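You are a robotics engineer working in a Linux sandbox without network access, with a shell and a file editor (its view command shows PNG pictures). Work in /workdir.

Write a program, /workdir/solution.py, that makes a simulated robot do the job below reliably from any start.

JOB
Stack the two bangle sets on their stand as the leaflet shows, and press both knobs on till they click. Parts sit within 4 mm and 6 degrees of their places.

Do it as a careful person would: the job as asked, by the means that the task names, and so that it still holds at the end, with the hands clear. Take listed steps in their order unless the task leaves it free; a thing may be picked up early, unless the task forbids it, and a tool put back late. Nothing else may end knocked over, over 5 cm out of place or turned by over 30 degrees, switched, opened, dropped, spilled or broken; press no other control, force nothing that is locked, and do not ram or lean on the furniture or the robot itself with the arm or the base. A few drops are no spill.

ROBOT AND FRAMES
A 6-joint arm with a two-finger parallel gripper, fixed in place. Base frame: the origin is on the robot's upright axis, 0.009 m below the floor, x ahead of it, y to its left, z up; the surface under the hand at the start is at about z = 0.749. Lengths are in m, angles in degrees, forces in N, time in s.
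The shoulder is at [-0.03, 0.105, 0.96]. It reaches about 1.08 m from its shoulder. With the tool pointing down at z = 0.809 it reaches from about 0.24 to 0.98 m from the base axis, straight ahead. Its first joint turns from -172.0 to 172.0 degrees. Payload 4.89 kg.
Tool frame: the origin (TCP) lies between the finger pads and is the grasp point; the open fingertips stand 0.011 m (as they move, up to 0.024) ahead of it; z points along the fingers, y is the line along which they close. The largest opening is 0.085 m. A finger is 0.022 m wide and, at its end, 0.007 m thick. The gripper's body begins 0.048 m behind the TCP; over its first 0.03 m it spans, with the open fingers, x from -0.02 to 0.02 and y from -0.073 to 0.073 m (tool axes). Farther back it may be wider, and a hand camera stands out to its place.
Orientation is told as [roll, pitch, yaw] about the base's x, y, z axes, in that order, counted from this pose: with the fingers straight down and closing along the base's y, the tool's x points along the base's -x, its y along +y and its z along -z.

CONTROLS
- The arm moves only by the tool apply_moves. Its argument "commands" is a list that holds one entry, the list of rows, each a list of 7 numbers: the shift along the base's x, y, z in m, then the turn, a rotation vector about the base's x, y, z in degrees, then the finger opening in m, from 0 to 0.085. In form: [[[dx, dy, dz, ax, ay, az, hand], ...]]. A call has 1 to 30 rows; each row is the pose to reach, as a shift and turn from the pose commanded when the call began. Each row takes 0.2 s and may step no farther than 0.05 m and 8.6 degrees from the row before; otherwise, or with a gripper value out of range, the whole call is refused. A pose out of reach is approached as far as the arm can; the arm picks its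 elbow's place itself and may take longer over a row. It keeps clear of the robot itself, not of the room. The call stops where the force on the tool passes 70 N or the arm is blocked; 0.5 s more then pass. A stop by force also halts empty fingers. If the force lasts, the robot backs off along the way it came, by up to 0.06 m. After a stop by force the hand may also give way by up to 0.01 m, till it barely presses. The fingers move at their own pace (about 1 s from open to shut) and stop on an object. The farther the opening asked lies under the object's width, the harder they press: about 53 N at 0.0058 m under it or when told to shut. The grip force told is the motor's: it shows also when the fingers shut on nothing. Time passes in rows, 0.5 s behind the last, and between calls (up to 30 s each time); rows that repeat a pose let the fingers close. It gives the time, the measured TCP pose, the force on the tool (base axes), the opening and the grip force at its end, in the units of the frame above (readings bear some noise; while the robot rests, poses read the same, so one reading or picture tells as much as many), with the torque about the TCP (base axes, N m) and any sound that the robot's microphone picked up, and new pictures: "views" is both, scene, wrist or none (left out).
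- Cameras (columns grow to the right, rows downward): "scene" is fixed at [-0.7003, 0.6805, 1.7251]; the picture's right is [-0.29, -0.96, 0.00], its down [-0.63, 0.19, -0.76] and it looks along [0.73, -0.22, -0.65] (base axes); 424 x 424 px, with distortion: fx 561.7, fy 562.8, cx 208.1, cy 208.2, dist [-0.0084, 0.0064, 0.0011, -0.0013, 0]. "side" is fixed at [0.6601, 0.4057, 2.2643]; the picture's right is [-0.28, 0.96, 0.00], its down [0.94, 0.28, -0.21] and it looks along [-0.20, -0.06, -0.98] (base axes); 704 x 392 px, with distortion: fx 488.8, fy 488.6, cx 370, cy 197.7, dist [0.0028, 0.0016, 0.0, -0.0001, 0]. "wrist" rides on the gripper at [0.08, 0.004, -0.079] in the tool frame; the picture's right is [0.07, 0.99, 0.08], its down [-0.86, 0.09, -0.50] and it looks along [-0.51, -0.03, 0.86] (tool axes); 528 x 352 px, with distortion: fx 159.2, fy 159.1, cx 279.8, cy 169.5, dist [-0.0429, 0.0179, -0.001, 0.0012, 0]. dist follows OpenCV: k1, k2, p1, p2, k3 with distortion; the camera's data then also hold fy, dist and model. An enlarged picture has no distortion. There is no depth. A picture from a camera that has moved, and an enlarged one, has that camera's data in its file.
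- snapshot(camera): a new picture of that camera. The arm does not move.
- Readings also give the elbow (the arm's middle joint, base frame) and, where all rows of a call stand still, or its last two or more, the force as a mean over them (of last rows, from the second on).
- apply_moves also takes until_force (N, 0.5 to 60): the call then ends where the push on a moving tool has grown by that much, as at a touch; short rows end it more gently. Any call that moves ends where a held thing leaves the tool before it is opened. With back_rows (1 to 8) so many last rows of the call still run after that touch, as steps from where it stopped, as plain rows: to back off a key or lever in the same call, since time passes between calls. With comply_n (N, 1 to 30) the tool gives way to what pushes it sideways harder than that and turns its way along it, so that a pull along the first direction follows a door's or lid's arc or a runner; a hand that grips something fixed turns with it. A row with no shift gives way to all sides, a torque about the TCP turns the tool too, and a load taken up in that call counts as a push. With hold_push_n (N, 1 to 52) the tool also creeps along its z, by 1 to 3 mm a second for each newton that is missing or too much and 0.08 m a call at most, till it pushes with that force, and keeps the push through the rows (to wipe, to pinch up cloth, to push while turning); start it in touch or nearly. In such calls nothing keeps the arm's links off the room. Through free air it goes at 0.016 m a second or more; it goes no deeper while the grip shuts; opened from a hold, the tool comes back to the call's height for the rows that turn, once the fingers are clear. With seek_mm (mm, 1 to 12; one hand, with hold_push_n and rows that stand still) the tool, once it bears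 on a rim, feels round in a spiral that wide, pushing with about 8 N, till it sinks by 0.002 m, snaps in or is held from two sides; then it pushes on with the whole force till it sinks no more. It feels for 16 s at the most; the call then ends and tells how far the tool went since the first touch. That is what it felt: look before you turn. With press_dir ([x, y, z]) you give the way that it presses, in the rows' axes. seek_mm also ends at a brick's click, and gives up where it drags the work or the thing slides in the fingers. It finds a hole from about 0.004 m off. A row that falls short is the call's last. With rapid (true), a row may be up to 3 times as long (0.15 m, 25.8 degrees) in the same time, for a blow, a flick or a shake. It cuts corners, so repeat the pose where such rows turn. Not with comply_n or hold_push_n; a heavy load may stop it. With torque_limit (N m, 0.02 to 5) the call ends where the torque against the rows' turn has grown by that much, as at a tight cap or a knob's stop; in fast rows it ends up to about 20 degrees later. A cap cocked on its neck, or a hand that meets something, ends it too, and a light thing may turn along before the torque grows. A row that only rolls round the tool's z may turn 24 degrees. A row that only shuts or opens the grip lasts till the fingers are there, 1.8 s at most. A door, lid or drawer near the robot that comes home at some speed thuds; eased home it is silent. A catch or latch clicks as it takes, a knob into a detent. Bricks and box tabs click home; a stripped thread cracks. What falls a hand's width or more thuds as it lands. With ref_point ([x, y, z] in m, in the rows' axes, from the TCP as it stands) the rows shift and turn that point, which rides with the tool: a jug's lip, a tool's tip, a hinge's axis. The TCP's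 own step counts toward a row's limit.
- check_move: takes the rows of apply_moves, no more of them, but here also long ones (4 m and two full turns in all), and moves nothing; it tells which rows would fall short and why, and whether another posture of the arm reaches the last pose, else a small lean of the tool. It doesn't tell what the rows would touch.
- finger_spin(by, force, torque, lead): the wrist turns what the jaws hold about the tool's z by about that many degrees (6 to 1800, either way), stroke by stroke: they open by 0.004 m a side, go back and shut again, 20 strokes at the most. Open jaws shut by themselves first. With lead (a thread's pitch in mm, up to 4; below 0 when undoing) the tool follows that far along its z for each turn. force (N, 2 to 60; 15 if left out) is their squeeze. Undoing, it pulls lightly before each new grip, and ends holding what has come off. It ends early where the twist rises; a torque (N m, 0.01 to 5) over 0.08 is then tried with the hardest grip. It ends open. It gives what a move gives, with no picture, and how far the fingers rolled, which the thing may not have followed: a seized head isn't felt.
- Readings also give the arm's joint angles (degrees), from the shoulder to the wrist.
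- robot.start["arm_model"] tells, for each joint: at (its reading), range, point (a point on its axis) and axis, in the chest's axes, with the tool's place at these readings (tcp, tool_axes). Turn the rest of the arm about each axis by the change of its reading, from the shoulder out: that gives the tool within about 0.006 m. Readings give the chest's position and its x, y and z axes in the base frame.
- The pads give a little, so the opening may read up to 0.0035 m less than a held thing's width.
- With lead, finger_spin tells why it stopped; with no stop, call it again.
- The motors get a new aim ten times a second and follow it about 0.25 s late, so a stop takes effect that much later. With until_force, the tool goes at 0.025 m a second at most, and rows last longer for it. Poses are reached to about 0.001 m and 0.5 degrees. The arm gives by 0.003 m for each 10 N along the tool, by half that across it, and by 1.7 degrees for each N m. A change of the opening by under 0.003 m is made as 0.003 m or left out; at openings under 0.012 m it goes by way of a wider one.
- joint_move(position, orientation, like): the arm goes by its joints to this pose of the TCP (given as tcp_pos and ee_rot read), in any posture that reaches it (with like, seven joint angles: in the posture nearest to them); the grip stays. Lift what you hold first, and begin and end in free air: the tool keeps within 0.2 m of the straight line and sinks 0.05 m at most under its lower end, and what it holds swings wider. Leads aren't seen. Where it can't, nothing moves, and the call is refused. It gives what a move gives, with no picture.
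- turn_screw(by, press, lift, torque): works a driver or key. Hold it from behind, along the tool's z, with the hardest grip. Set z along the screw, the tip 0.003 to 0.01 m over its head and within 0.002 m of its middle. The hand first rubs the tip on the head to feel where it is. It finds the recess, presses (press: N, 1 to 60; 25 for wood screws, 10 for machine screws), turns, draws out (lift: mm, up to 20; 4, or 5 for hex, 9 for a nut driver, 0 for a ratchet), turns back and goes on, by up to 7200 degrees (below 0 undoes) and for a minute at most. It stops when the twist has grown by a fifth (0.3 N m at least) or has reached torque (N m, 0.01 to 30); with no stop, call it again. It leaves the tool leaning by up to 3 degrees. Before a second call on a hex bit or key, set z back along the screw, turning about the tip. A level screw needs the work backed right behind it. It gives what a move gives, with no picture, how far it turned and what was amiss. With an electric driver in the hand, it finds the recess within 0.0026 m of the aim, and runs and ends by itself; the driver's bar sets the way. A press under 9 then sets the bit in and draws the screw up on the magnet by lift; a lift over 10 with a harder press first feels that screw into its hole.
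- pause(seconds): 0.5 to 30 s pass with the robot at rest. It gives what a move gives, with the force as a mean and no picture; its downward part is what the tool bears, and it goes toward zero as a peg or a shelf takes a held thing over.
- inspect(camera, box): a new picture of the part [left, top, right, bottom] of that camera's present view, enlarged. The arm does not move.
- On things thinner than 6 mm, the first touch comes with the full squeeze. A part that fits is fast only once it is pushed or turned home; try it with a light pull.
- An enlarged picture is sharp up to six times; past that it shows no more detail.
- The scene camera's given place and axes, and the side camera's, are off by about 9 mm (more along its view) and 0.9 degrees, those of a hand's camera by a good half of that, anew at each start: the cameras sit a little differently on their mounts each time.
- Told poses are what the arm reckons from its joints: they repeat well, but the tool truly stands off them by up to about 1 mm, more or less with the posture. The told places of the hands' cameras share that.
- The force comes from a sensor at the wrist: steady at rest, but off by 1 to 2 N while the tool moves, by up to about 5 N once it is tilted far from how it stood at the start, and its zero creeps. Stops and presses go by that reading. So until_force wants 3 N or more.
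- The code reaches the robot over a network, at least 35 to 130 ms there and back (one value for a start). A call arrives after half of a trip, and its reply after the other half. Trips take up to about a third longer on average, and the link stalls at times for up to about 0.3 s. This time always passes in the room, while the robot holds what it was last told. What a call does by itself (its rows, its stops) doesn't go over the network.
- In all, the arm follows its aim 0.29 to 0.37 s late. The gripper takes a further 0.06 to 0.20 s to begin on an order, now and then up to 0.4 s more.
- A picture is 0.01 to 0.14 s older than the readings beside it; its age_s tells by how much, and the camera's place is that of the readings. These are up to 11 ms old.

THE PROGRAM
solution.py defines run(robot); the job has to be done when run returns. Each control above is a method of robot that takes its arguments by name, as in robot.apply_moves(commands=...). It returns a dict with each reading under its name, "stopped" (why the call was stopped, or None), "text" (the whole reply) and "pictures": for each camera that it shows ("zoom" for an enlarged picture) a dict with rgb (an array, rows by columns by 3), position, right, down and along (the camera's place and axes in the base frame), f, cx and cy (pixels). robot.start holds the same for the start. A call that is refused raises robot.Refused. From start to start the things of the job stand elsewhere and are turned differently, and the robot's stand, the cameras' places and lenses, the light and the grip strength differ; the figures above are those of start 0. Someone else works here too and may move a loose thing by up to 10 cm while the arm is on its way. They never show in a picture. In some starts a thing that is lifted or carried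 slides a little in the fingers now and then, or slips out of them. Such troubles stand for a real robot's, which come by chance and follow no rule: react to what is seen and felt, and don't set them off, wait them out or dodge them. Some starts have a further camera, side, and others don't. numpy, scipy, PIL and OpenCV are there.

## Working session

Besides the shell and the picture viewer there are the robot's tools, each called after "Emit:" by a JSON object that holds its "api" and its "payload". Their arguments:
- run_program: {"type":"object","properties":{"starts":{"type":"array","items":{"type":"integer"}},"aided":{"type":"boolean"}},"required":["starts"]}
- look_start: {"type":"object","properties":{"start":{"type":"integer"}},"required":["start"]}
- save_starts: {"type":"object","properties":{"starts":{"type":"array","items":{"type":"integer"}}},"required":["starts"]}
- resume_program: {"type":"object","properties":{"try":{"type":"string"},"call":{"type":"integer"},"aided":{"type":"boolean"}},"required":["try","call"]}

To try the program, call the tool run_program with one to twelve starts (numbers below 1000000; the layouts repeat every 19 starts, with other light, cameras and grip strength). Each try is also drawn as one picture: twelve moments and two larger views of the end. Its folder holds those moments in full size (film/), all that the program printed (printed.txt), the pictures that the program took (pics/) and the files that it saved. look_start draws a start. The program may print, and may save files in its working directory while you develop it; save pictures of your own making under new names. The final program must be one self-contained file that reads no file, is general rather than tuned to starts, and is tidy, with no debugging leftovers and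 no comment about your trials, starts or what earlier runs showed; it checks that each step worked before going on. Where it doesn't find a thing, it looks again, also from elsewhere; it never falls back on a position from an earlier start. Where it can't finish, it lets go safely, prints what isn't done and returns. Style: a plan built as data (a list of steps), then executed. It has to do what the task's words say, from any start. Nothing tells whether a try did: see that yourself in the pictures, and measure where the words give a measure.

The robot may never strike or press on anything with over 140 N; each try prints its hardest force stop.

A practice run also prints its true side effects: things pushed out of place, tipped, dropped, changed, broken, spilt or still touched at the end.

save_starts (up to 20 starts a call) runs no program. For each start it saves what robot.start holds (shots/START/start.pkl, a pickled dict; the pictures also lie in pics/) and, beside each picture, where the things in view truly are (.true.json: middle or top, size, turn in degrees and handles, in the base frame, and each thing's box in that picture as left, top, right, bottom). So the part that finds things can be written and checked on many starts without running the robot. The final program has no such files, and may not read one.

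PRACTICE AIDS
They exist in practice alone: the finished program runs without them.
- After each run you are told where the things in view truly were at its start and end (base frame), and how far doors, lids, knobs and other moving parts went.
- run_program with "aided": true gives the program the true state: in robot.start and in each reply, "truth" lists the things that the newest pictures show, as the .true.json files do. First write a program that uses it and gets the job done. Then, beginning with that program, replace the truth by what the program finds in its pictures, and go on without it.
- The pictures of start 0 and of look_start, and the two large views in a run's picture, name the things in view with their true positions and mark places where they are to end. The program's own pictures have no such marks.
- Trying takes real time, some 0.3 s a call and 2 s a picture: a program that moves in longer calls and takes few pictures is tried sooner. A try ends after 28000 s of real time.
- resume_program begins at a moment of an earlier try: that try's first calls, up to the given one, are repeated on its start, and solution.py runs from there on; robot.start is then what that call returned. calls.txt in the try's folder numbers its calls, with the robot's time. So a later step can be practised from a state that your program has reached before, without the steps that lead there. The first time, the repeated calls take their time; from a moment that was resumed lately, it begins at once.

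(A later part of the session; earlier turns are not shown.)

```bash
cd /workdir && cat src/50_leaflet.py src/70_job.py && cat dev/t28.py dev/t29.py
```

```text
# ---------------------------------------------------------------- the leaflet

# Places on the leaflet, in thousandths of its width from its top left corner: the dark
# drawing of the plate from above, and the part that each of the five bangle panels calls for.
SHEET_HEIGHT = 707
PLATE_DRAWING = np.array([[578, 520], [904, 520], [904, 681], [578, 681]])
PANEL_ICONS = np.array([[474, 96], [714, 95], [954, 94], [235, 303], [475, 303]])


class Leaflet(namedtuple("Leaflet", "x y yaw width slope table_z")):
    """The leaning sheet: the middle of its lower edge, and the way that its lines run."""

    def points(self, spots):
        along = heading(self.yaw)
        rising = heading(self.yaw + 90) * np.cos(np.radians(self.slope)) + UP * np.sin(np.radians(self.slope))
        spots = (np.asarray(spots) - [500, SHEET_HEIGHT]) * self.width / 1000
        return [self.x, self.y, self.table_z] + spots[..., :1] * along - spots[..., 1:] * rising

    def leaves_free(self, points):
        """Which of these points lie in the air over the sloping sheet."""
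        offset = points - [self.x, self.y, self.table_z]
        behind = offset @ heading(self.yaw + 90)
        return ((np.abs(offset @ heading(self.yaw)) < self.width / 2 + 0.03) & (behind > -0.04)
                & (offset[..., 2] > (behind + 0.008) * np.tan(np.radians(self.slope))))

    def colour_at(self, icon, view):
        """The colour of the bangle that this icon shows; None if it can't be read."""
        across, down = np.meshgrid(np.linspace(-30, 30, 60), np.linspace(-22, 22, 44))
        pixels = view.project(self.points(np.dstack([across, down]) + icon))
        tones = sample(view.tones, pixels).reshape(-1, 3)
        paper = np.median(tones[tones[:, 0] >= np.quantile(tones[:, 0], 0.6)], 0)
        trace("icon", hue=bearing(deepest_tint(tones, paper[1:], 0.08)), depth=np.linalg.norm(deepest_tint(tones, paper[1:], 0.08)))
        return colour_name(deepest_tint(tones, paper[1:], 0.08)) if view.shows(pixels).all() else None


def dark_quadrangles(view):
    """Corners, clockwise, of the dark four-sided patches that lie on a bright ground."""
    brightness = view.colours.mean(2)
    ground = ndimage.grey_closing(brightness, 151)
    dark = ndimage.binary_opening(brightness < 0.55 * ground, np.ones((3, 3)))
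    for contour in cv2.findContours(dark.astype(np.uint8), cv2.RETR_LIST, cv2.CHAIN_APPROX_NONE)[0]:
        area, edge = cv2.contourArea(contour), contour[:, 0].astype(float)
        corners = cv2.approxPolyDP(cv2.convexHull(contour), 0.1 * np.sqrt(area), True)[:, 0]
        if area < 400 or len(corners) != 4 or not view.shows(edge, 1).all():
            continue
        lines, on_a_side = [], np.zeros(len(edge), bool)
        for a, b in zip(corners, np.roll(corners, -1, 0)):
            near = np.abs((edge - a) @ (unit(b - a)[::-1] * [1, -1])) < 1.5 + 0.03 * np.sqrt(area)
            dx, dy, x, y = cv2.fitLine(np.float32(edge[near]), cv2.DIST_HUBER, 0.5, 0.01, 0.01).ravel()
            lines.append([dy, -dx, dx * y - dy * x - 0.5])
            on_a_side |= near
        if on_a_side.mean() > 0.9:
            meets = np.cross(np.roll(lines, 1, 0), lines)
            yield meets[:, :2] / meets[:, 2:]


def find_leaflet(views, table_z):
    """The leaflet, placed by its drawing of the plate; None if no view shows that."""
    usual, leeway = np.array([0.425, 61.0]), np.array([0.03, 2.0])
    best, least = None, 12.0
    for view in views:
        for corners in dark_quadrangles(view):
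            places = view.on_plane(corners, table_z + 0.04)
            for first in range(4):
                ordered, (top_left, top_right, _, low_left) = (np.roll(a, -first, 0) for a in (corners, places))
                if apart(top_left, top_right) < apart(top_left, low_left) * 0.8:
                    continue

                def residuals(x):
                    pixels = view.project(Leaflet(*x, table_z).points(PLATE_DRAWING))
                    size = np.sqrt(cv2.contourArea(np.float32(ordered)))
                    return np.r_[(pixels - ordered).ravel() * 60 / size, (x[3:] - usual) / leeway]

                guess = np.r_[low_left[:2], bearing(top_right - top_left), usual]
                fit = least_squares(residuals, guess, x_scale=[0.01, 0.01, 3, 0.01, 3], max_nfev=30)
                if 2 * fit.cost < least:
                    best, least = Leaflet(*fit.x, table_z), 2 * fit.cost
    return best


# ---------------------------------------------------------------- knowing the table, and moving over it

OVERHEAD = 0.375            # height over the table at which the hand clears everything
OVER_STAND = 0.18           # and at which it clears the stand
ENOUGH_ROOM = 0.02

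# Rows of survey views: (radius, lean, azimuths from where the scene camera looks).
SURVEYS = [
    [(0.45, 5, (-45, -15, 15, 45)), (0.60, -2, (54, 18, -18, -54)), (0.72, -12, (-50, -25, 0, 25, 50))],
    [(0.70, -8, (65, 38, 12, -12, -38, -65)), (0.55, 0, (-70, -35, 0, 35, 70)), (0.40, 8, (60, 30, 0, -30, -60))],
]
# Views of the pins that calibrate the camera: (turn, lean, distance, slope to the picture's side).
CALIBRATION_VIEWS = [(0, 0, 0.36, 0), (0, 0, 0.24, 0.55), (0, 0, 0.24, -0.55), (0, 0, 0.2, 0),
                     (0, -15, 0.22, 0), (0, 20, 0.2, 0), (70, 0, 0.24, 0.4), (70, 0, 0.24, -0.4),
                     (140, 0, 0.2, 0)]


class Workplace:
    """What is known about the table, and how the hand gets about over it."""

    def __init__(self, robot):
        self.arm = Arm(robot)
        self.linkage = self.arm.linkage
        self.camera = Camera(self.arm)
        scene = View(robot.start["pictures"].get("scene") or robot.snapshot(camera="scene")["pictures"]["scene"],
                     np.zeros(6))
        self.work_azimuth = self.linkage.azimuth(scene.on_plane(scene.middle, ROUGH_TABLE_Z))
        self.stand = self.palette = self.clutter = None
        self.views, self.parts, self.layers = [], [], []
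        self.surveys_done = self.searches_done = 0
        self.missed_at = {}
        self.map_in_doubt = False

    @property
    def table_z(self):
        return self.stand.table_z if self.stand else ROUGH_TABLE_Z

    def gap(self, points, part=None, post=None):
        """Distance from each point to anything on the table but this part and this post."""
        tops = [other.top for other in self.parts if other is not part]
        return np.min([self.clutter.gap(points), self.stand.gap(points, post),
                       gap_to_cylinders(points, tops, PART_RADIUS * self.stand.scale)], 0)

    def room(self, pose, opening=WIDE_OPEN, load=False, **spared):
        """The least gap that the robot, with its load, leaves in this pose."""
        if not self.clutter:
            return ENOUGH_ROOM
        middles, radii = self.linkage.balls(pose, opening, self.camera.on_tool.eye)
        if load:
            rim = pose.position + 0.026 * pose.axes[:, 2] + [heading(turn) * 0.024 for turn in range(0, 360, 45)]
            middles, radii = np.r_[middles, rim], np.r_[radii, np.full(len(rim), 0.012)]
        over_table = np.where(radii > 0.02, middles[:, 2] - self.table_z, 1.0)    # fingers may come near it
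        return float(np.min(np.minimum(self.gap(middles, **spared), over_table) - radii))

    def first_usable(self, poses, room=ENOUGH_ROOM):
        return next((pose for pose in poses if self.linkage.reaches(pose) and self.room(pose) >= room), None)

    def crossing(self, start, goal, z):
        """Poses along an arc round the robot, at one height."""
        ends = np.array([[self.linkage.azimuth(pose.position), apart(pose.position, self.linkage.hub),
                          pose.yaw, pose.lean] for pose in (start, goal)])
        swing, outward, turn, lean = ends[1] - ends[0]
        length = np.hypot(np.radians(swing) * ends[:, 1].max(), outward)
        count = int(max(length / 0.039, np.hypot(turn, lean) / 7.7)) + 2
        return [self.linkage.eased(Pose(self.linkage.polar(azimuth, radius, z), yaw, lean))
                for azimuth, radius, yaw, lean in np.linspace(*ends, count)]

    def travel(self, goal):
        """Up, across at the lowest height that clears everything, and down."""
        start, load = self.arm.pose, self.arm.opening == 0
        lowest = max(start.position[2], goal.position[2])
        for z in [*np.arange(lowest, self.table_z + OVERHEAD, 0.02), max(lowest, self.table_z + OVERHEAD)]:
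            path = self.crossing(start, goal, z)
            gaps = [self.room(pose, load=load) for pose in path]
            if min(gaps) >= min(ENOUGH_ROOM, gaps[0] - 0.002, gaps[-1] - 0.002):
                break
        self.arm.move(*path, goal)

    def yaws_at(self, point):
        """The turns of the hand that its wrist may allow over this point."""
        swing = self.linkage.azimuth(point) - np.degrees(np.arcsin(
            min(self.linkage.aside[5] / apart(point, self.linkage.hub), 1)))
        return swing + np.arange(-180, 181, 10)

    def choose(self, options, **what):
        """The best of these options, each a list of poses: roomy, upright and near to hand."""
        best, least = None, np.inf
        yaw = self.arm.pose.yaw
        for effort, poses in sorted(((abs(poses[0].yaw - yaw) / 180 + abs(poses[0].lean) / 10
                                      + 3 * (poses[0].lean != 0), poses) for poses in options),
                                    key=lambda option: option[0]):
            if effort < least and all(map(self.linkage.reaches, poses)):
                room = min(self.room(pose, **what) for pose in poses)
                cost = effort + 10 * (1 - min(room / ENOUGH_ROOM, 1)) ** 2
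                if cost < least and room > -0.02:
                    best, least = poses, cost
        trace("choose", cost=least, lean=best and best[0].lean)
        if best is None:
            self.map_in_doubt = True
            raise Trouble("no pose with room for the arm")
        return best

    def view_from_above(self, point, side=0, slant=0):
        """Goes to where the camera sees the table round this point, and takes the picture."""
        outward = self.linkage.azimuth(point)
        poses = [self.camera.aimed_at(point, outward + side + turn, lean - slant, distance)
                 for distance, turn, lean in product((0.36, 0.44), (0, -25, 25, -50, 50), (0, -12, 12, -24))]
        overhead = self.camera.aimed_at(point, outward, -12, 0.44).at_height(self.table_z + OVERHEAD)
        self.travel(self.first_usable(poses) or self.linkage.eased(overhead))
        return self.camera.look(point, 0.16)

    def survey(self):
        """Takes pictures of the whole table from overhead, each time from other places."""
        self.views = []
        for radius, lean, turns in SURVEYS[self.surveys_done % len(SURVEYS)]:
            for azimuth in np.clip(self.work_azimuth + np.array(turns), -82, 115):
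                position = self.linkage.polar(azimuth, radius, self.table_z + OVERHEAD)
                pose = self.linkage.eased(Pose(position, azimuth, lean))
                if self.linkage.reaches(pose):
                    self.travel(pose)
                    self.views.append(self.camera.look_wide())
        self.surveys_done += 1

    def map_table(self):
        if not any(self.stand.stacks):
            self.palette = Palette(self.views, self.stand)
        self.parts = find_parts(self.views, self.stand, self.palette)
        self.clutter = Clutter(self.views, self.palette, self.stand, self.parts, self.linkage.hub)
        self.map_in_doubt = False

    def find_stand(self):
        self.stand = self.clutter = None
        self.survey()
        pairs = [post_pair(find_pins(view, ROUGH_TABLE_Z + POST_TOP, 1.0), 1.0, 0.2) for view in self.views]
        pairs = [pair for pair in pairs if pair is not None]
        if not pairs:
            raise Trouble("the stand was not seen")
        best = max(pairs, key=lambda pair: sum(apart(pair.mean(0), other.mean(0)) < 0.03 for other in pairs))
        self.stand = Stand(best, 1.0)
        self.map_table()
        self.calibrate()
        self.map_table()
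        trace("stand", place=self)

    def calibrate(self):
        """Measures the camera's mount, the stand and the table's height from views of the pins."""
        stand, mount, views = self.stand, self.camera.mount, []
        outward = self.linkage.azimuth(stand.middle)
        side = stand.yaw + 90 + 180 * round((outward - stand.yaw - 90) / 180)
        way = 1 if side < outward - 15 else -1
        for turn, lean, distance, aside in CALIBRATION_VIEWS:
            pose = self.first_usable(
                self.camera.aimed_at(stand.middle, side + sign * turn, lean + tip, distance + more, aside)
                for more, tip, sign in product((0.01, 0.05, 0.1, 0.16), (0, -10, 10, -20), (way, -way)))
            if pose:
                self.travel(pose)
                views.append(self.camera.look(stand.middle, 0.09))
        middles, scale = stand.pins + UP * 0.005, stand.scale
        for _ in range(2):
            post_top = middles[0, 2] - 0.005 * scale
            pairs = [post_pair(find_pins(view, post_top, scale), scale, 0.25) for view in views]
            sightings = [(view, view.project(like_order(pair, middles) + UP * 0.005 * scale))
                         for view, pair in zip(views, pairs) if pair is not None]
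            if len(sightings) < 6:
                raise Trouble("the stand's pins were not seen often enough")
            middles, errors = solve_mount(sightings, mount, middles)
            scale = apart(*middles) / POST_SPACING
        trace("cal", errors=errors)
        if np.sum(errors > 0.001) > 1 or errors.max() > 0.003:
            mount[:] = 0
            raise Trouble("the views of the stand disagree")
        self.stand = Stand(middles - UP * 0.005 * scale, scale)

    def read_leaflet(self):
        """Reads the bangles' colours, from the bottom up, till two views agree on them."""
        leaflet, readings = find_leaflet(self.views, self.table_z), []
        if leaflet is None:
            self.survey()
            raise Trouble("the leaflet was not seen")
        middle = leaflet.points([560, 370])
        for lean, distance, turn in product((-32, -24, -42), (0.37, 0.44), (0, 14, -14)):
            pose = self.camera.aimed_at(middle, leaflet.yaw + 90 + turn, lean, distance)
            if self.first_usable([pose]):
                self.travel(pose)
                seen = find_leaflet([self.camera.look(middle, 0.17)], self.table_z)
                layers = [seen and seen.colour_at(icon, self.camera.look(seen.points(icon), 0.06))
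                          for icon in PANEL_ICONS]
                if all(layers) and layers in readings:
                    self.layers = layers
                    return
                trace("leaflet", layers=layers)
                readings.append(layers)
        self.survey()
        raise Trouble("the leaflet could not be read")

    def find_stand_again(self):
        """Finds the stand near its last place, by the pins or the knobs on its posts."""
        stand = self.stand
        for shift in (0, 0.08, -0.08):
            view = self.view_from_above(stand.middle + heading(stand.yaw + 90) * shift)
            knobs = [identify(view, spot, stand.scale, self.palette.white)[0]
                     for spot in round_things(view, stand.middle[2], stand.scale)]
            tops = (find_pins(view, stand.middle[2], stand.scale)
                    + [knob.foot for knob in knobs if knob and knob.kind == "knob"])
            pair = post_pair(tops, stand.scale, 0.04)
            if pair is not None:
                stand.pins = like_order(pair, stand.pins)
                return
        raise Trouble("the stand was not found again")

    def search(self, kind, point):
        """Looks from three sides for a part that has gone missing near this point."""
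        point, stand = at_height(point, self.table_z), self.stand
        first = -105 + 40 * (self.searches_done % 2)
        views = [self.view_from_above(point, first + turn, 8) for turn in (0, 90, 180)]
        self.searches_done += 1
        self.parts = [part for part in self.parts if part.kind != kind or self.lies_flat(part)]
        seen = find_parts(views, stand, self.palette)
        fallen = find_fallen(views, kind, point, stand, self.palette, self.loose(kind))
        if fallen and not self.lies_flat(fallen):
            seen = [fallen] + [part for part in seen if part.kind != kind or apart(part.foot, fallen.foot) > 0.04]
        flat = list(filter(self.lies_flat, seen))
        self.parts = seen + [part for part in self.parts if not any(
            other.kind == part.kind and apart(part.foot, other.foot) < 0.03 for other in flat)]

    def lies_flat(self, part):
        return part.tilt < 5 and part.foot[2] < self.table_z + 0.004

    def look_again(self, part):
        """Brings a part up to date from where the hand is; None if it is no longer there."""
        view = self.camera.look(part.foot, 0.055)
        if self.lies_flat(part):
            seen = [other for other in find_parts([view], self.stand, self.palette, FAIR_MATCH)
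                    if other.kind == part.kind and apart(other.foot, part.foot) < 0.012]
        else:
            xy, matched = fit_outline([view], lambda p: replace(part, foot=at_height(p, part.foot[2])),
                                      part.foot[:2], [0.003, 0.003])
            trace("again", d=xy - part.foot[:2], matched=matched, body=part)
            seen = [replace(part, foot=at_height(xy, part.foot[2]))] if matched > 0.4 else []
        self.parts = [other for other in self.parts if other is not part] + seen
        return seen[0] if seen else None

    def loose(self, kind):
        return [part for part in self.parts if part.kind == kind]

    def nearest_loose(self, kind):
        """The loose part of this kind to take next: one that lies askew, else the nearest."""
        if self.map_in_doubt or not self.loose(kind):
            self.survey()
            self.map_table()
        middle = self.missed_at.get(kind, self.stand.middle)
        for shift in [0.0] + [heading(turn) * 0.15 for turn in (0, 120, 240)]:
            if not self.loose(kind):
                self.search(kind, middle + shift)
        if not self.loose(kind):
            raise Trouble("no such part was seen on the table")
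        return min(self.loose(kind), key=lambda part: (self.lies_flat(part), apart(part.foot, self.stand.middle)))

    def rise(self, height):
        """Lifts the hand to at least this height over the table."""
        if self.arm.pose.position[2] < self.table_z + height - 0.002:
            self.arm.move(self.linkage.eased(self.arm.pose.at_height(self.table_z + height)))


from lib import *
import lib,os
from multiprocessing import Pool
def job(d):
    run=os.path.basename(d)
    if os.path.exists(d+'/log.pkl'):
        L,m,st=loadlog(run); A=[o['view'] for o in L if 'view' in o]
        if st is None: return ''
    else: A,st,e=recal(run)
    pal=Palette(A[:13],st); parts=find_parts(A[:13],st,pal); out={}
    for p in parts:
        T=[deepest_tint(tones_round(v,p,27.7,[7,11]),pal.white) for v in A[:13] if fully_shows(v,p.foot,st.scale) and unit(v.eye-p.foot)[2]>0.8]
        out.setdefault(p.kind,[]).extend(T)
    return run+' n=%d '%len(parts)+' '.join('%s %d..%d d%.2f/%.2f'%(k[:2],*np.quantile([bearing(t) for t in T],[.05,.95]),*np.quantile(np.linalg.norm(T,axis=1),[.05,.5])) for k,T in sorted(out.items()) if T and k!='knob')
print('\n'.join(Pool(4).map(job,[d for r in sys.argv[1:] for d in sorted(glob.glob(f'/workdir/runs/{r}*'))])))
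from lib import *
import lib,os
from multiprocessing import Pool
def job(d):
    run=os.path.basename(d)
    if os.path.exists(d+'/log.pkl'):
        L,m,st=loadlog(run); A=[o['view'] for o in L if 'view' in o]
        if st is None: return ''
    else: A,st,e=recal(run)
    pal=Palette(A[:13],st); out={}; bad=[]
    for i,v in enumerate(A):
        c=v.on_plane(np.array(v.rgb.shape[1::-1])/2,st.table_z)
        if i<20 or v.eye[2]>st.table_z+0.29 or st.gap(c[None])[0]<0.025 or st.hides(v.eye,c[None])[0]: continue
        s=[s for s in round_things(v,st.table_z,st.scale) if apart(s,c)<0.015]
        p,m=identify(v,s[0],st.scale,pal.white) if s else (None,0)
        if not p:
            if s: bad.append(i)
            continue
        t=deepest_tint(tones_round(v,p,27.7,[7,11]),pal.white); lt=pal.like_table(tones_round(v,p,45,[3])).mean()
        if p.kind=='knob':
            ins=np.median(tones_round(v,p,17,[7]),0); out.setdefault('knob',[]).append((100*(np.quantile(tones_round(v,p,45,[3])[:,0],0.7)-ins[0]),ins[1]-pal.white[0],m,lt))
        else: out.setdefault(p.kind,[]).append((bearing(t),np.linalg.norm(t),m,lt))
    return run[:3]+run[9:]+' %s '%bad+' '.join('%s %d..%d d%.2f m%.2f t%.1f|'%(k[:2],np.min(T,0)[0],np.max(T,0)[0],*np.min(T,0)[1:]) for k,T in sorted(out.items()) if k!='red')
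print('\n'.join(Pool(4).map(job,[d for r in sys.argv[1:] for d in sorted(glob.glob(f'/workdir/runs/{r}*'))])))
```

```bash
cd /workdir && cat src/80_hands.py src/90_plan.py; grep -h icon runs/02[012]*/trace.txt | awk '{print $3,$4}' | sed 's/hue=//;s/depth=//' | awk '{printf "%d/%.2f ", $1,$2; if (NR%5==0) print ""}'
```

```text
# ---------------------------------------------------------------- handling the parts

GRASP_LEANS = (0, 12, -12, 20, -20, 27, -27, 34, 42)
LEANS_AT_POST = (-28, 45)   # beyond these the camera or the wrist comes too low
LEANS_AT_TABLE = (-28, 66)
PRESS_FORCES = (6, 14, 25, 40, 58)
RIGHTING_TILT = 55          # a part let go at less than this tilt settles on its foot

# A part in the fingers: its foot in tool axes, and its tilt about the closing line.
Hold = namedtuple("Hold", "kind x y z tilt")
# Where a part is gripped: height over its foot, its width there, the fingertips' reach past it.
Purchase = namedtuple("Purchase", "height width overlap")


def purchase(part):
    """A bangle is held by its wall, a knob by its head, and a toppled knob by its disc."""
    if part.kind != "knob":
        return Purchase(part.height / 2, 2 * PART_RADIUS * part.scale, 0.005)
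    if part.tilt > 80:
        return Purchase(0.0025 * part.scale, 0.057 * part.scale, 0.010)
    return Purchase(0.026 * part.scale, 0.025 * part.scale, 0.013 if part.tilt < 20 else 0.009)


def off_level(hold, leans):
    """The tilt of a held part that leaning the hand can't take out."""
    return abs(hold.tilt + np.clip(-hold.tilt, *leans))


class Assembler:
    """Takes parts from the table and puts them on the stand."""

    def __init__(self, workplace):
        self.place = workplace
        self.arm, self.camera = workplace.arm, workplace.camera
        self.hold = None
        self.held_width = 0.0
        self.tries_with_hold = 0
        self.lost_at = None
        self.seat_in_doubt = False
        self.sizes_seen = []

    @property
    def stand(self):
        return self.place.stand

    def still_holds(self):
        return self.arm.reading["opening"] > self.held_width - 0.007

    def held_part(self, hold, pose):
        axis = -Pose(pose.position, pose.yaw, pose.lean + hold.tilt).axes[:, 2]
        return Body(hold.kind, pose.position + pose.axes @ hold[1:4], self.stand.scale, axis)

    def carrying_to(self, spot, yaw):
        """The pose that brings the held part down on this spot, as level as the hand can lean."""
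        pose = Pose(spot, yaw, np.clip(-self.hold.tilt, *LEANS_AT_TABLE))
        part = self.held_part(self.hold, pose)
        return pose.shifted(spot - at_height(part.foot, part.span[0]))

    def grasp_pose(self, part, yaw, lean):
        """The pose in which the fingertips close on the part and stay clear of what it lies on."""
        height, width, overlap = purchase(part)
        pose, slant = Pose(part.foot + part.axis * height * part.scale, yaw, lean), np.radians(abs(lean))
        headroom = pose.position[2] - part.span[0] - 0.003
        corner = 0.006 * np.clip(lean / 25, -1, 1) * (headroom < 0.008)
        overlap = min(overlap, (headroom - (0.011 - abs(corner)) * np.sin(slant)) / np.cos(slant))
        return pose.shifted(pose.axes @ [corner, 0, overlap - finger_reach(width)])

    def hold_from(self, part, pose):
        """How the part will lie in the fingers when it is gripped in this pose."""
        x, _, z = (part.foot - pose.position) @ pose.axes
        tilt = np.degrees(np.arctan2(part.axis @ heading(pose.yaw), part.axis[2]))
        return Hold(part.kind, x, 0.0, z, tilt - pose.lean)

    def choose_grasp(self, part, opening):
        """A grasp square to the part's axis, after which the part can be set nearly level."""
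        place = self.place
        yaws = place.yaws_at(part.foot)
        if part.tilt > 5:
            yaws = yaws + wrap(bearing(part.axis) - yaws[0]) % 10
            yaws = [yaw for yaw in yaws if abs(part.axis @ heading(yaw + 90)) < 0.13]
        grasps = [self.grasp_pose(part, yaw, lean) for lean in GRASP_LEANS for yaw in yaws]
        grasps = list(filter(place.linkage.reaches, grasps))
        grasps = [pose for pose in grasps
                  if off_level(self.hold_from(part, pose), LEANS_AT_TABLE) < RIGHTING_TILT] or grasps
        post = next((post for post in (0, 1) if apart(part.foot, self.stand.pins[post]) < 0.03), None)
        return place.choose([[pose, pose.shifted(UP * 0.06)] for pose in grasps],
                            opening=opening, part=part, post=post)[0]

    def pick(self, kind):
        """Grips a loose part, looking at it twice on the way down."""
        place, arm = self.place, self.arm
        part = place.nearest_loose(kind)
        _, width, overlap = purchase(part)
        opening, self.lost_at = min(width + 0.018, WIDE_OPEN), part.foot
        grasp = self.choose_grasp(part, opening)
        arm.opening = WIDE_OPEN
        high = max(place.table_z + OVER_STAND, grasp.position[2] + 0.06)
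        place.travel(place.linkage.eased(grasp.at_height(high)))
        part = place.look_again(part)
        if part:
            arm.opening = max(opening, 0.065)
            arm.move(self.grasp_pose(part, grasp.yaw, grasp.lean).shifted(UP * 0.05))
            part = place.look_again(part)
        if not part:
            raise Trouble("the part was no longer in its place")
        place.parts.remove(part)
        grasp = self.grasp_pose(part, grasp.yaw, grasp.lean)
        arm.opening = opening
        arm.settle(grasp.shifted(UP * 0.04))
        if arm.feel(grasp, 5) > 0.45 * overlap or abs(arm.grip(0) - width) > 0.004:
            arm.grip(opening)
            raise Trouble("the part was not gripped")
        self.hold, self.held_width = self.hold_from(part, arm.pose), width
        self.lost_at, self.tries_with_hold, arm.heard_click = None, 0, False

    def measure_hold(self, view):
        """Sees how the part lies in the fingers: still as it was, or slid and tilted."""
        pose, hold, half = self.arm.pose, self.hold, self.held_width / 2
        size = np.median(self.sizes_seen or [1.0])

        def behind_fingers(eye, points):
            sight_lines = points + np.linspace(0, 0.6, 13)[:, None, None] * (eye - points)
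            x, y, z = np.moveaxis((sight_lines - pose.position) @ pose.axes, 2, 0)
            return np.any((abs(x) < 0.013) & (abs(y) > half - 0.001) & (z < finger_reach(2 * half) + 0.002), 0)

        def part(x, y, z, tilt, size):
            return replace(self.held_part(Hold(hold.kind, x, y, z, tilt), pose),
                           scale=self.stand.scale * size, hidden=behind_fingers)

        (x, y, size_seen), matched = fit_outline([view], lambda p: part(*p[:2], hold.z, hold.tilt, p[2]),
                                                 [hold.x, hold.y, size], [0.002, 0.002, 0.02])
        trace("hold", hold=hold, dx=x - hold.x, y=y, size=size_seen, matched=matched, body=part(x, y, hold.z, hold.tilt, size_seen))
        if matched > 0.8 and abs(x - hold.x) < 0.001 and abs(size_seen - size) < 0.018:
            self.hold = hold._replace(x=x, y=y)
            self.sizes_seen.append(size_seen)
            return
        fits = [fit_outline([view], lambda p: part(*p, size), np.add(hold[1:], [x, 0, z, tilt]),
                            [0.004, 0.001, 0.004, 10])
                for tilt, x, z in product((0, -15, 15), (0, -0.006, 0.006), (0, 0.006))]
        found, matched = max(fits, key=lambda fit: fit[1] - abs(fit[0][3] - hold.tilt) / 300)
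        trace("slid", found=found, matched=matched, body=part(*found, size))
        if matched < 0.6:
            raise Trouble("the part was not seen clearly in the fingers")
        self.hold = Hold(hold.kind, *found)

    def lowered(self, post, seat, yaw):
        """The pose that brings the held part to its seat, or as near as the pin lets the palm."""
        top = self.stand.pin_top(post)
        pose = self.carrying_to(at_height(top, seat.foot[2] + 0.001), yaw)
        return pose.at_height(max(pose.position[2], top[2] - PALM + 0.003))

    def line_up(self, post, seat):
        """Brings the held part over the post, by a picture that shows both it and the pin."""
        place, arm, stand = self.place, self.arm, self.stand
        above = stand.pin_top(post) + UP * 0.012
        beyond = 0.052 + 0.0004 * max(-self.hold.tilt, 0)
        sight, _, _ = place.choose(
            [[self.carrying_to(above + heading(yaw) * beyond, yaw), self.carrying_to(above, yaw),
              self.lowered(post, seat, yaw)] for yaw in place.yaws_at(above)],
            opening=self.held_width + 0.012, post=post)
        place.travel(sight)
        view = self.camera.look(above + heading(sight.yaw) * beyond / 2, beyond + 0.012)
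        pins = [pin for pin in find_pins(view, stand.middle[2], stand.scale) if apart(pin, above) < 0.006]
        trace("pin", d=np.array([p - stand.pins[post] for p in pins]))
        if not pins:
            place.find_stand_again()
            raise Trouble("the stand was no longer in its place")
        stand.pins[post] = pins[0]
        self.measure_hold(view)
        arm.move(self.carrying_to(stand.pin_top(post) + UP * 0.012, sight.yaw))
        arm.settle(self.carrying_to(stand.pin_top(post) + UP * 0.004, sight.yaw))

    def let_go(self):
        self.arm.grip(self.held_width + 0.012)
        self.hold = None
        self.place.rise(OVER_STAND)

    def set_down(self):
        """Puts the held part on the nearest free patch of the table."""
        place, arm = self.place, self.arm
        spots = place.clutter.free_spots[::5]
        spots = spots[(place.gap(spots) > 0.07) & (np.linalg.norm(spots - place.linkage.hub, axis=1) < 0.85)]
        for spot in sorted(spots, key=lambda spot: apart(spot, arm.pose.position))[:40]:
            yaws = place.yaws_at(spot)
            sideways_first = sorted(yaws, key=lambda yaw: abs(yaw - yaws.mean() + 110))
            pose = place.first_usable((self.carrying_to(spot, yaw) for yaw in sideways_first), 0.005)
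            if pose:
                place.travel(pose.shifted(UP * 0.05))
                arm.feel(pose.shifted(UP * -0.002), 4)
                self.lost_at = spot
                self.let_go()
                return
        raise Trouble("there is no free place to set the part down")

    def sits(self, seat):
        """Whether the camera, from over the post, sees this part in its seat."""
        view = self.camera.look(seat.foot, 0.05)
        if seat.kind == "knob":
            tint = deepest_tint(tones_round(view, seat, 19, [7], arc=90), self.place.palette.white, 1.0)
            trace("sits", tint=tint, body=seat)
            return tint[0] > 0.08
        band = tones_round(view, seat, 28.7, [seat.shape.height * 850], arc=55)
        trace("sits", tint=deepest_tint(band, self.place.palette.white, 1.0), body=seat)
        return colour_name(deepest_tint(band, self.place.palette.white, 1.0)) == seat.kind

    def go_over(self, post):
        top = at_height(self.stand.pins[post], self.place.table_z + OVER_STAND)
        self.arm.opening = WIDE_OPEN
        self.place.travel(*self.place.choose([[Pose(top, yaw)] for yaw in self.place.yaws_at(top)]))

    def add(self, kind, post):
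        """Puts a part of this kind on the post and sees that it sits there."""
        place, arm, stack = self.place, self.arm, self.stand.stacks[post]
        if self.seat_in_doubt:
            place.find_stand_again()
            self.go_over(post)
            self.seat_in_doubt = False
            if self.sits(self.stand.seat(kind, post, len(stack))):
                self.lost_at = None
                stack.append(kind)
                return
        if self.hold and self.tries_with_hold >= 2:
            self.set_down()
        if self.lost_at is not None:
            place.search(kind, self.lost_at)
            place.missed_at[kind], self.lost_at = self.lost_at, None
        if not self.hold:
            self.pick(kind)
        if off_level(self.hold, LEANS_AT_POST) > 2:
            self.set_down()
            raise Trouble("the part had to be set level first")
        self.tries_with_hold += 1
        seat = self.stand.seat(kind, post, len(stack))
        self.line_up(post, seat)
        down = self.lowered(post, seat, arm.pose.yaw)
        short = arm.feel(down, 5, 0.002 if kind == "knob" else 0.005)
        trace("down", short=short)
        if short > 0.003 and not (self.still_holds() and arm.seek(down) < 0.003):
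            raise Trouble("the part did not go down on its post")
        self.let_go()
        if not self.sits(self.stand.seat(kind, post, len(stack))):
            self.seat_in_doubt, self.lost_at = True, seat.foot
            raise Trouble("the part is not in its seat")
        stack.append(kind)

    def press(self, post):
        """Presses on the knob with the shut fingertips, harder each time, till it clicks."""
        place, arm = self.place, self.arm
        if arm.heard_click:
            return
        top = self.stand.pins[post] + UP * (SHAPES["knob"].height * self.stand.scale + finger_reach(0))
        home, = place.choose([[Pose(top, yaw)] for yaw in place.yaws_at(top)], opening=0, post=post)
        place.travel(home.shifted(UP * 0.025))
        arm.grip(0)
        arm.settle(home.shifted(UP * 0.01))
        for force in PRESS_FORCES:
            arm.feel(home.shifted(UP * -(0.004 + 0.0004 * force)), force, 0.0015)
            trace("press", force=force, short=arm.pose.position[2] - home.position[2], clicks=arm.heard_click)
            if arm.heard_click:
                break
        arm.move(home.shifted(UP * 0.03))
        arm.opening = WIDE_OPEN
        if not arm.heard_click:
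            place.find_stand_again()
            raise Trouble("the knob did not click")

    def recover(self):
        """After a trouble: notes a part that has left the fingers, and lifts the hand clear."""
        arm = self.arm
        if self.hold:
            arm.grip(0)
        if self.hold and not self.still_holds():
            came_from = (arm.set_out_from - arm.pose.position) * [1, 1, 0]
            self.lost_at = arm.pose.position + unit(came_from) * min(np.linalg.norm(came_from), 0.06)
            self.seat_in_doubt = apart(self.lost_at, self.stand.middle) < 0.15
            self.let_go()
        self.place.rise(OVER_STAND)
        if not self.hold:
            arm.opening = WIDE_OPEN

    def withdraw(self):
        """Leaves the hand empty and well clear of everything."""
        if self.hold:
            self.set_down()
        self.arm.opening = WIDE_OPEN
        self.place.rise(OVERHEAD)


# ---------------------------------------------------------------- the plan

Step = namedtuple("Step", "title action arguments", defaults=[()])
ATTEMPTS = 10


def opening_plan(place):
    return [Step("find and measure the stand", place.find_stand),
            Step("read the leaflet", place.read_leaflet)]


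def assembly_plan(hands, layers):
    """The leaflet's steps: each layer on both posts, then the knobs."""
    plan = [Step(f"put a {colour} bangle on post {post + 1} as layer {number}", hands.add, (colour, post))
            for number, colour in enumerate(layers, 1) for post in (0, 1)]
    for post in (0, 1):
        plan += [Step(f"set a knob on post {post + 1}", hands.add, ("knob", post)),
                 Step(f"press the knob on post {post + 1} till it clicks", hands.press, (post,))]
    return plan


def execute(plan, hands):
    """Does the steps in order, trying each again after a trouble; returns those left undone."""
    for number, step in enumerate(plan):
        for attempt in range(ATTEMPTS):
            try:
                if attempt:
                    hands.recover()
                step.action(*step.arguments)
                break
            except (Trouble, hands.arm.robot.Refused) as trouble:
                trace("TROUBLE", step=step.title, why=str(trouble))
                print(f"{step.title}: {trouble}")
        else:
            return [undone.title for undone in plan[number:]]
    return []


def run(robot):
    place = Workplace(robot)
    hands = Assembler(place)
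    undone = execute(opening_plan(place), hands)
    if undone:
        undone.append("stack the bangles and press the knobs on")
    else:
        undone = execute(assembly_plan(hands, place.layers), hands)
    undone += execute([Step("lift the hand", hands.recover), Step("clear the hand", hands.withdraw)], hands)
    print("Not done: " + "; ".join(undone) if undone else "Done: " + ", ".join(place.layers) + " and both knobs.")
-68/0.47 -150/0.40 0/0.57 -150/0.40 -68/0.47 
-67/0.46 -150/0.39 0/0.57 -149/0.39 -67/0.47 
-59/0.59 -141/0.58 16/0.89 -142/0.58 -59/0.61 
-59/0.59 -142/0.58 17/0.89 -142/0.58 -59/0.60 
-63/0.52 -147/0.47 10/0.72 -147/0.48 -63/0.52 
-63/0.51 -147/0.48 9/0.70 -148/0.49 -63/0.52 
-71/0.58 -150/0.45 -3/0.64 -151/0.46 -70/0.58 
-70/0.59 -152/0.46 -2/0.65 -150/0.46 -70/0.59 
-63/0.60 -143/0.60 14/0.84 -144/0.59 -62/0.61 
-62/0.61 -143/0.60 14/0.83 -143/0.60 -63/0.61 
-64/0.56 -145/0.53 10/0.73 -144/0.53 -63/0.56 
-64/0.56 -145/0.55 10/0.73 -144/0.53 -63/0.56 
-63/0.52 -147/0.47 10/0.71 -147/0.48 -63/0.52 
-62/0.51 -147/0.48 9/0.71 -148/0.48 -64/0.52 
-60/0.46 -143/0.48 14/0.67 -143/0.46 -60/0.46 
-59/0.46 -144/0.47 15/0.68 -144/0.47 -60/0.47 
-57/0.47 -143/0.48 17/0.75 -143/0.47 -56/0.46 
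-56/0.47 -144/0.49 18/0.76 -143/0.48 -56/0.47 
-65/0.54 -147/0.49 10/0.70 -147/0.50 -66/0.57 
-65/0.56 -147/0.51 10/0.70 -147/0.51 -66/0.57 
-73/0.72 -152/0.50 -8/0.73 -151/0.50 -73/0.73 
-73/0.72 -152/0.51 -8/0.73 -151/0.50 -73/0.72 
-77/0.70 -158/0.43 -20/0.66 -157/0.42 -77/0.72 
-76/0.70 -159/0.43 -21/0.66 -157/0.42 -77/0.72 
-70/0.51 -148/0.42 -1/0.58 -149/0.41 -69/0.51 
-70/0.51 -148/0.41 -3/0.58 -148/0.42 -69/0.51 
-65/0.61 -147/0.56 11/0.78 -147/0.55 -64/0.61 
-65/0.61 -147/0.55 11/0.78 -146/0.55 -64/0.61 
```

```bash
cd /workdir/dev && python3 t28.py 020 021 022; python3 t29.py 020 021 022; ls ../runs/022_start54 ../runs/022_start54/pics | head -30
```

```text
020_start40 n=14 bl 89..93 d0.51/0.63 go -72..-66 d0.40/0.63 gr -152..-147 d0.21/0.31 pu 53..53 d0.48/0.52 re -1..3 d0.56/0.68
020_start41 n=14 bl 92..94 d0.57/0.57 go -69..-60 d0.46/0.59 gr -151..-141 d0.26/0.34 pu 50..52 d0.56/0.60 re 5..5 d0.72/0.76
020_start42 n=14 bl 80..87 d0.62/0.66 go -73..-58 d0.41/0.65 gr -162..-149 d0.15/0.31 pu 50..51 d0.63/0.66 re -5..6 d0.54/0.66
020_start43 n=14 bl 95..100 d0.56/0.58 go -67..-60 d0.52/0.69 gr -141..-130 d0.37/0.48 pu 52..54 d0.58/0.59 re 6..11 d0.75/0.87
021_start44 n=14 bl 88..93 d0.50/0.51 go -65..-58 d0.36/0.48 gr -150..-147 d0.24/0.28 pu 51..52 d0.54/0.54 re 5..8 d0.56/0.63
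021_start45 n=14 bl 82..104 d0.50/0.63 go -53..-43 d0.41/0.54 gr -140..-98 d0.09/0.24 pu 53..54 d0.69/0.69 re 20..21 d0.71/0.79
021_start46 n=14 bl 100..103 d0.50/0.53 go -67..-57 d0.47/0.55 gr -143..-131 d0.31/0.38 pu 53..54 d0.53/0.53 re 7..9 d0.71/0.72
021_start47 n=14 bl 95..100 d0.58/0.63 go -70..-66 d0.55/0.69 gr -155..-148 d0.37/0.46 pu 52..53 d0.69/0.69 re 0..1 d0.71/0.77
021_start48 n=14 bl 90..95 d0.58/0.58 go -57..-45 d0.40/0.58 gr -144..-136 d0.17/0.33 pu 54..55 d0.74/0.76 re 18..21 d0.73/0.84
021_start49 n=14 bl 101..103 d0.55/0.55 go -63..-55 d0.45/0.58 gr -146..-141 d0.33/0.42 pu 56..56 d0.64/0.64 re 13..14 d0.69/0.78
022_start46 n=14 bl 100..103 d0.50/0.53 go -68..-58 d0.47/0.55 gr -143..-131 d0.31/0.41 pu 53..54 d0.51/0.53 re 6..9 d0.64/0.72
022_start50 n=15 bl 97..110 d0.38/0.49 go -59..-53 d0.37/0.45 gr -140..-128 d0.28/0.40 pu 52..54 d0.43/0.47 re 10..14 d0.51/0.63
022_start51 n=14 bl 87..87 d0.48/0.48 go -50..-39 d0.35/0.47 gr -132..-125 d0.21/0.23 re 18..19 d0.65/0.73
022_start52 n=14 bl 93..100 d0.54/0.65 go -66..-60 d0.45/0.57 gr -144..-135 d0.32/0.45 pu 55..56 d0.60/0.63 re 10..12 d0.65/0.78
022_start53 n=14 bl 90..94 d0.55/0.63 go -71..-64 d0.32/0.67 gr -158..-150 d0.25/0.40 pu 52..53 d0.55/0.56 re -4..0 d0.65/0.71
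022_start54 n=14 bl 86..89 d0.62/0.68 go -76..-22 d0.63/0.82 gr -162..-148 d0.35/0.43 pu 46..47 d0.66/0.67
022_start55 n=14 bl 94..96 d0.54/0.55 go -70..-63 d0.45/0.54 gr -156..-151 d0.27/0.39 pu 53..54 d0.58/0.60 re 2..4 d0.64/0.70
022_start56 n=14 bl 101..107 d0.64/0.66 go -65..-60 d0.53/0.59 gr -147..-143 d0.47/0.61 pu 55..57 d0.73/0.78 re 13..14 d0.97/0.98
02040 [] go -79..-68 d0.89 m0.95 t0.8| gr -162..-156 d0.64 m0.77 t1.0| kn 82..92 d0.25 m0.87 t1.0|
02041 [] go -76..-71 d0.74 m0.93 t1.0| gr -159..-152 d0.56 m0.92 t1.0| kn 81..95 d0.21 m0.77 t1.0|
02042 [] go -81..-73 d1.09 m0.98 t1.0| gr -166..-162 d0.83 m0.91 t0.9| kn 97..103 d0.27 m0.83 t1.0|
02043 [] go -75..-65 d0.87 m0.95 t0.7| gr -154..-149 d0.76 m0.91 t0.8| kn 81..85 d0.28 m0.93 t0.7|
02144 [] go -76..-61 d0.60 m0.89 t1.0| gr -159..-155 d0.62 m0.95 t1.0| kn 79..86 d0.16 m0.78 t1.0|
02145 [] go -70..-50 d0.78 m0.93 t1.0| gr -151..-147 d0.91 m0.90 t0.8| kn 91..111 d0.25 m0.80 t1.0|
02146 [] go -73..-57 d0.63 m0.93 t1.0|
02147 [] go -78..-66 d0.77 m0.94 t0.9| gr -166..-155 d0.59 m0.90 t1.0| kn 88..99 d0.23 m0.87 t1.0|
02148 [] go -72..-56 d0.79 m0.83 t1.0| gr -151..-144 d0.73 m0.94 t0.8| kn 95..111 d0.27 m0.84 t1.0|
02149 [] go -73..-65 d0.72 m0.93 t0.9| gr -153..-148 d0.74 m0.89 t1.0| kn 71..76 d0.28 m0.88 t1.0|
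02246 [] go -73..-59 d0.67 m0.92 t1.0| gr -155..-150 d0.70 m0.88 t1.0| kn 89..106 d0.25 m0.82 t1.0|
02250 [] go -69..-22 d0.59 m0.92 t1.0| gr -150..-146 d0.57 m0.90 t0.9| kn 89..100 d0.19 m0.87 t1.0|
02251 [] go -70..-48 d0.61 m0.89 t1.0| gr -153..-145 d0.79 m0.87 t0.8| kn 93..106 d0.27 m0.88 t1.0|
02252 [] go -74..-64 d0.76 m0.87 t0.9| gr -155..-150 d0.79 m0.79 t0.9| kn 69..80 d0.28 m0.82 t1.0|
02253 [] go -79..-71 d0.98 m0.98 t1.0| gr -164..-157 d0.67 m0.95 t1.0| kn 79..93 d0.25 m0.92 t1.0|
02254 [43, 44, 73, 146, 222, 239, 259, 279] go -82..-73 d0.96 m0.98 t1.0| gr -170..-165 d0.59 m0.96 t0.9|
02255 [] go -76..-68 d0.63 m0.93 t1.0| gr -160..-155 d0.62 m0.96 t1.0| kn 92..102 d0.21 m0.78 t1.0|
02256 [] go -74..-69 d0.85 m0.92 t0.9| gr -158..-151 d1.05 m0.88 t0.9| kn 81..100 d0.24 m0.69 t1.0|
../runs/022_start54:
calls.txt
film
film.png
log.pkl
pics
printed.txt
solution.py
trace.txt

../runs/022_start54/pics:
000_scene.json
000_scene.png
000_side.json
000_side.png
000_wrist.json
000_wrist.png
002_zoom.json
002_zoom.png
004_zoom.json
004_zoom.png
007_zoom.json
007_zoom.png
009_zoom.json
009_zoom.png
012_zoom.json
012_zoom.png
014_zoom.json
014_zoom.png
017_zoom.json
```

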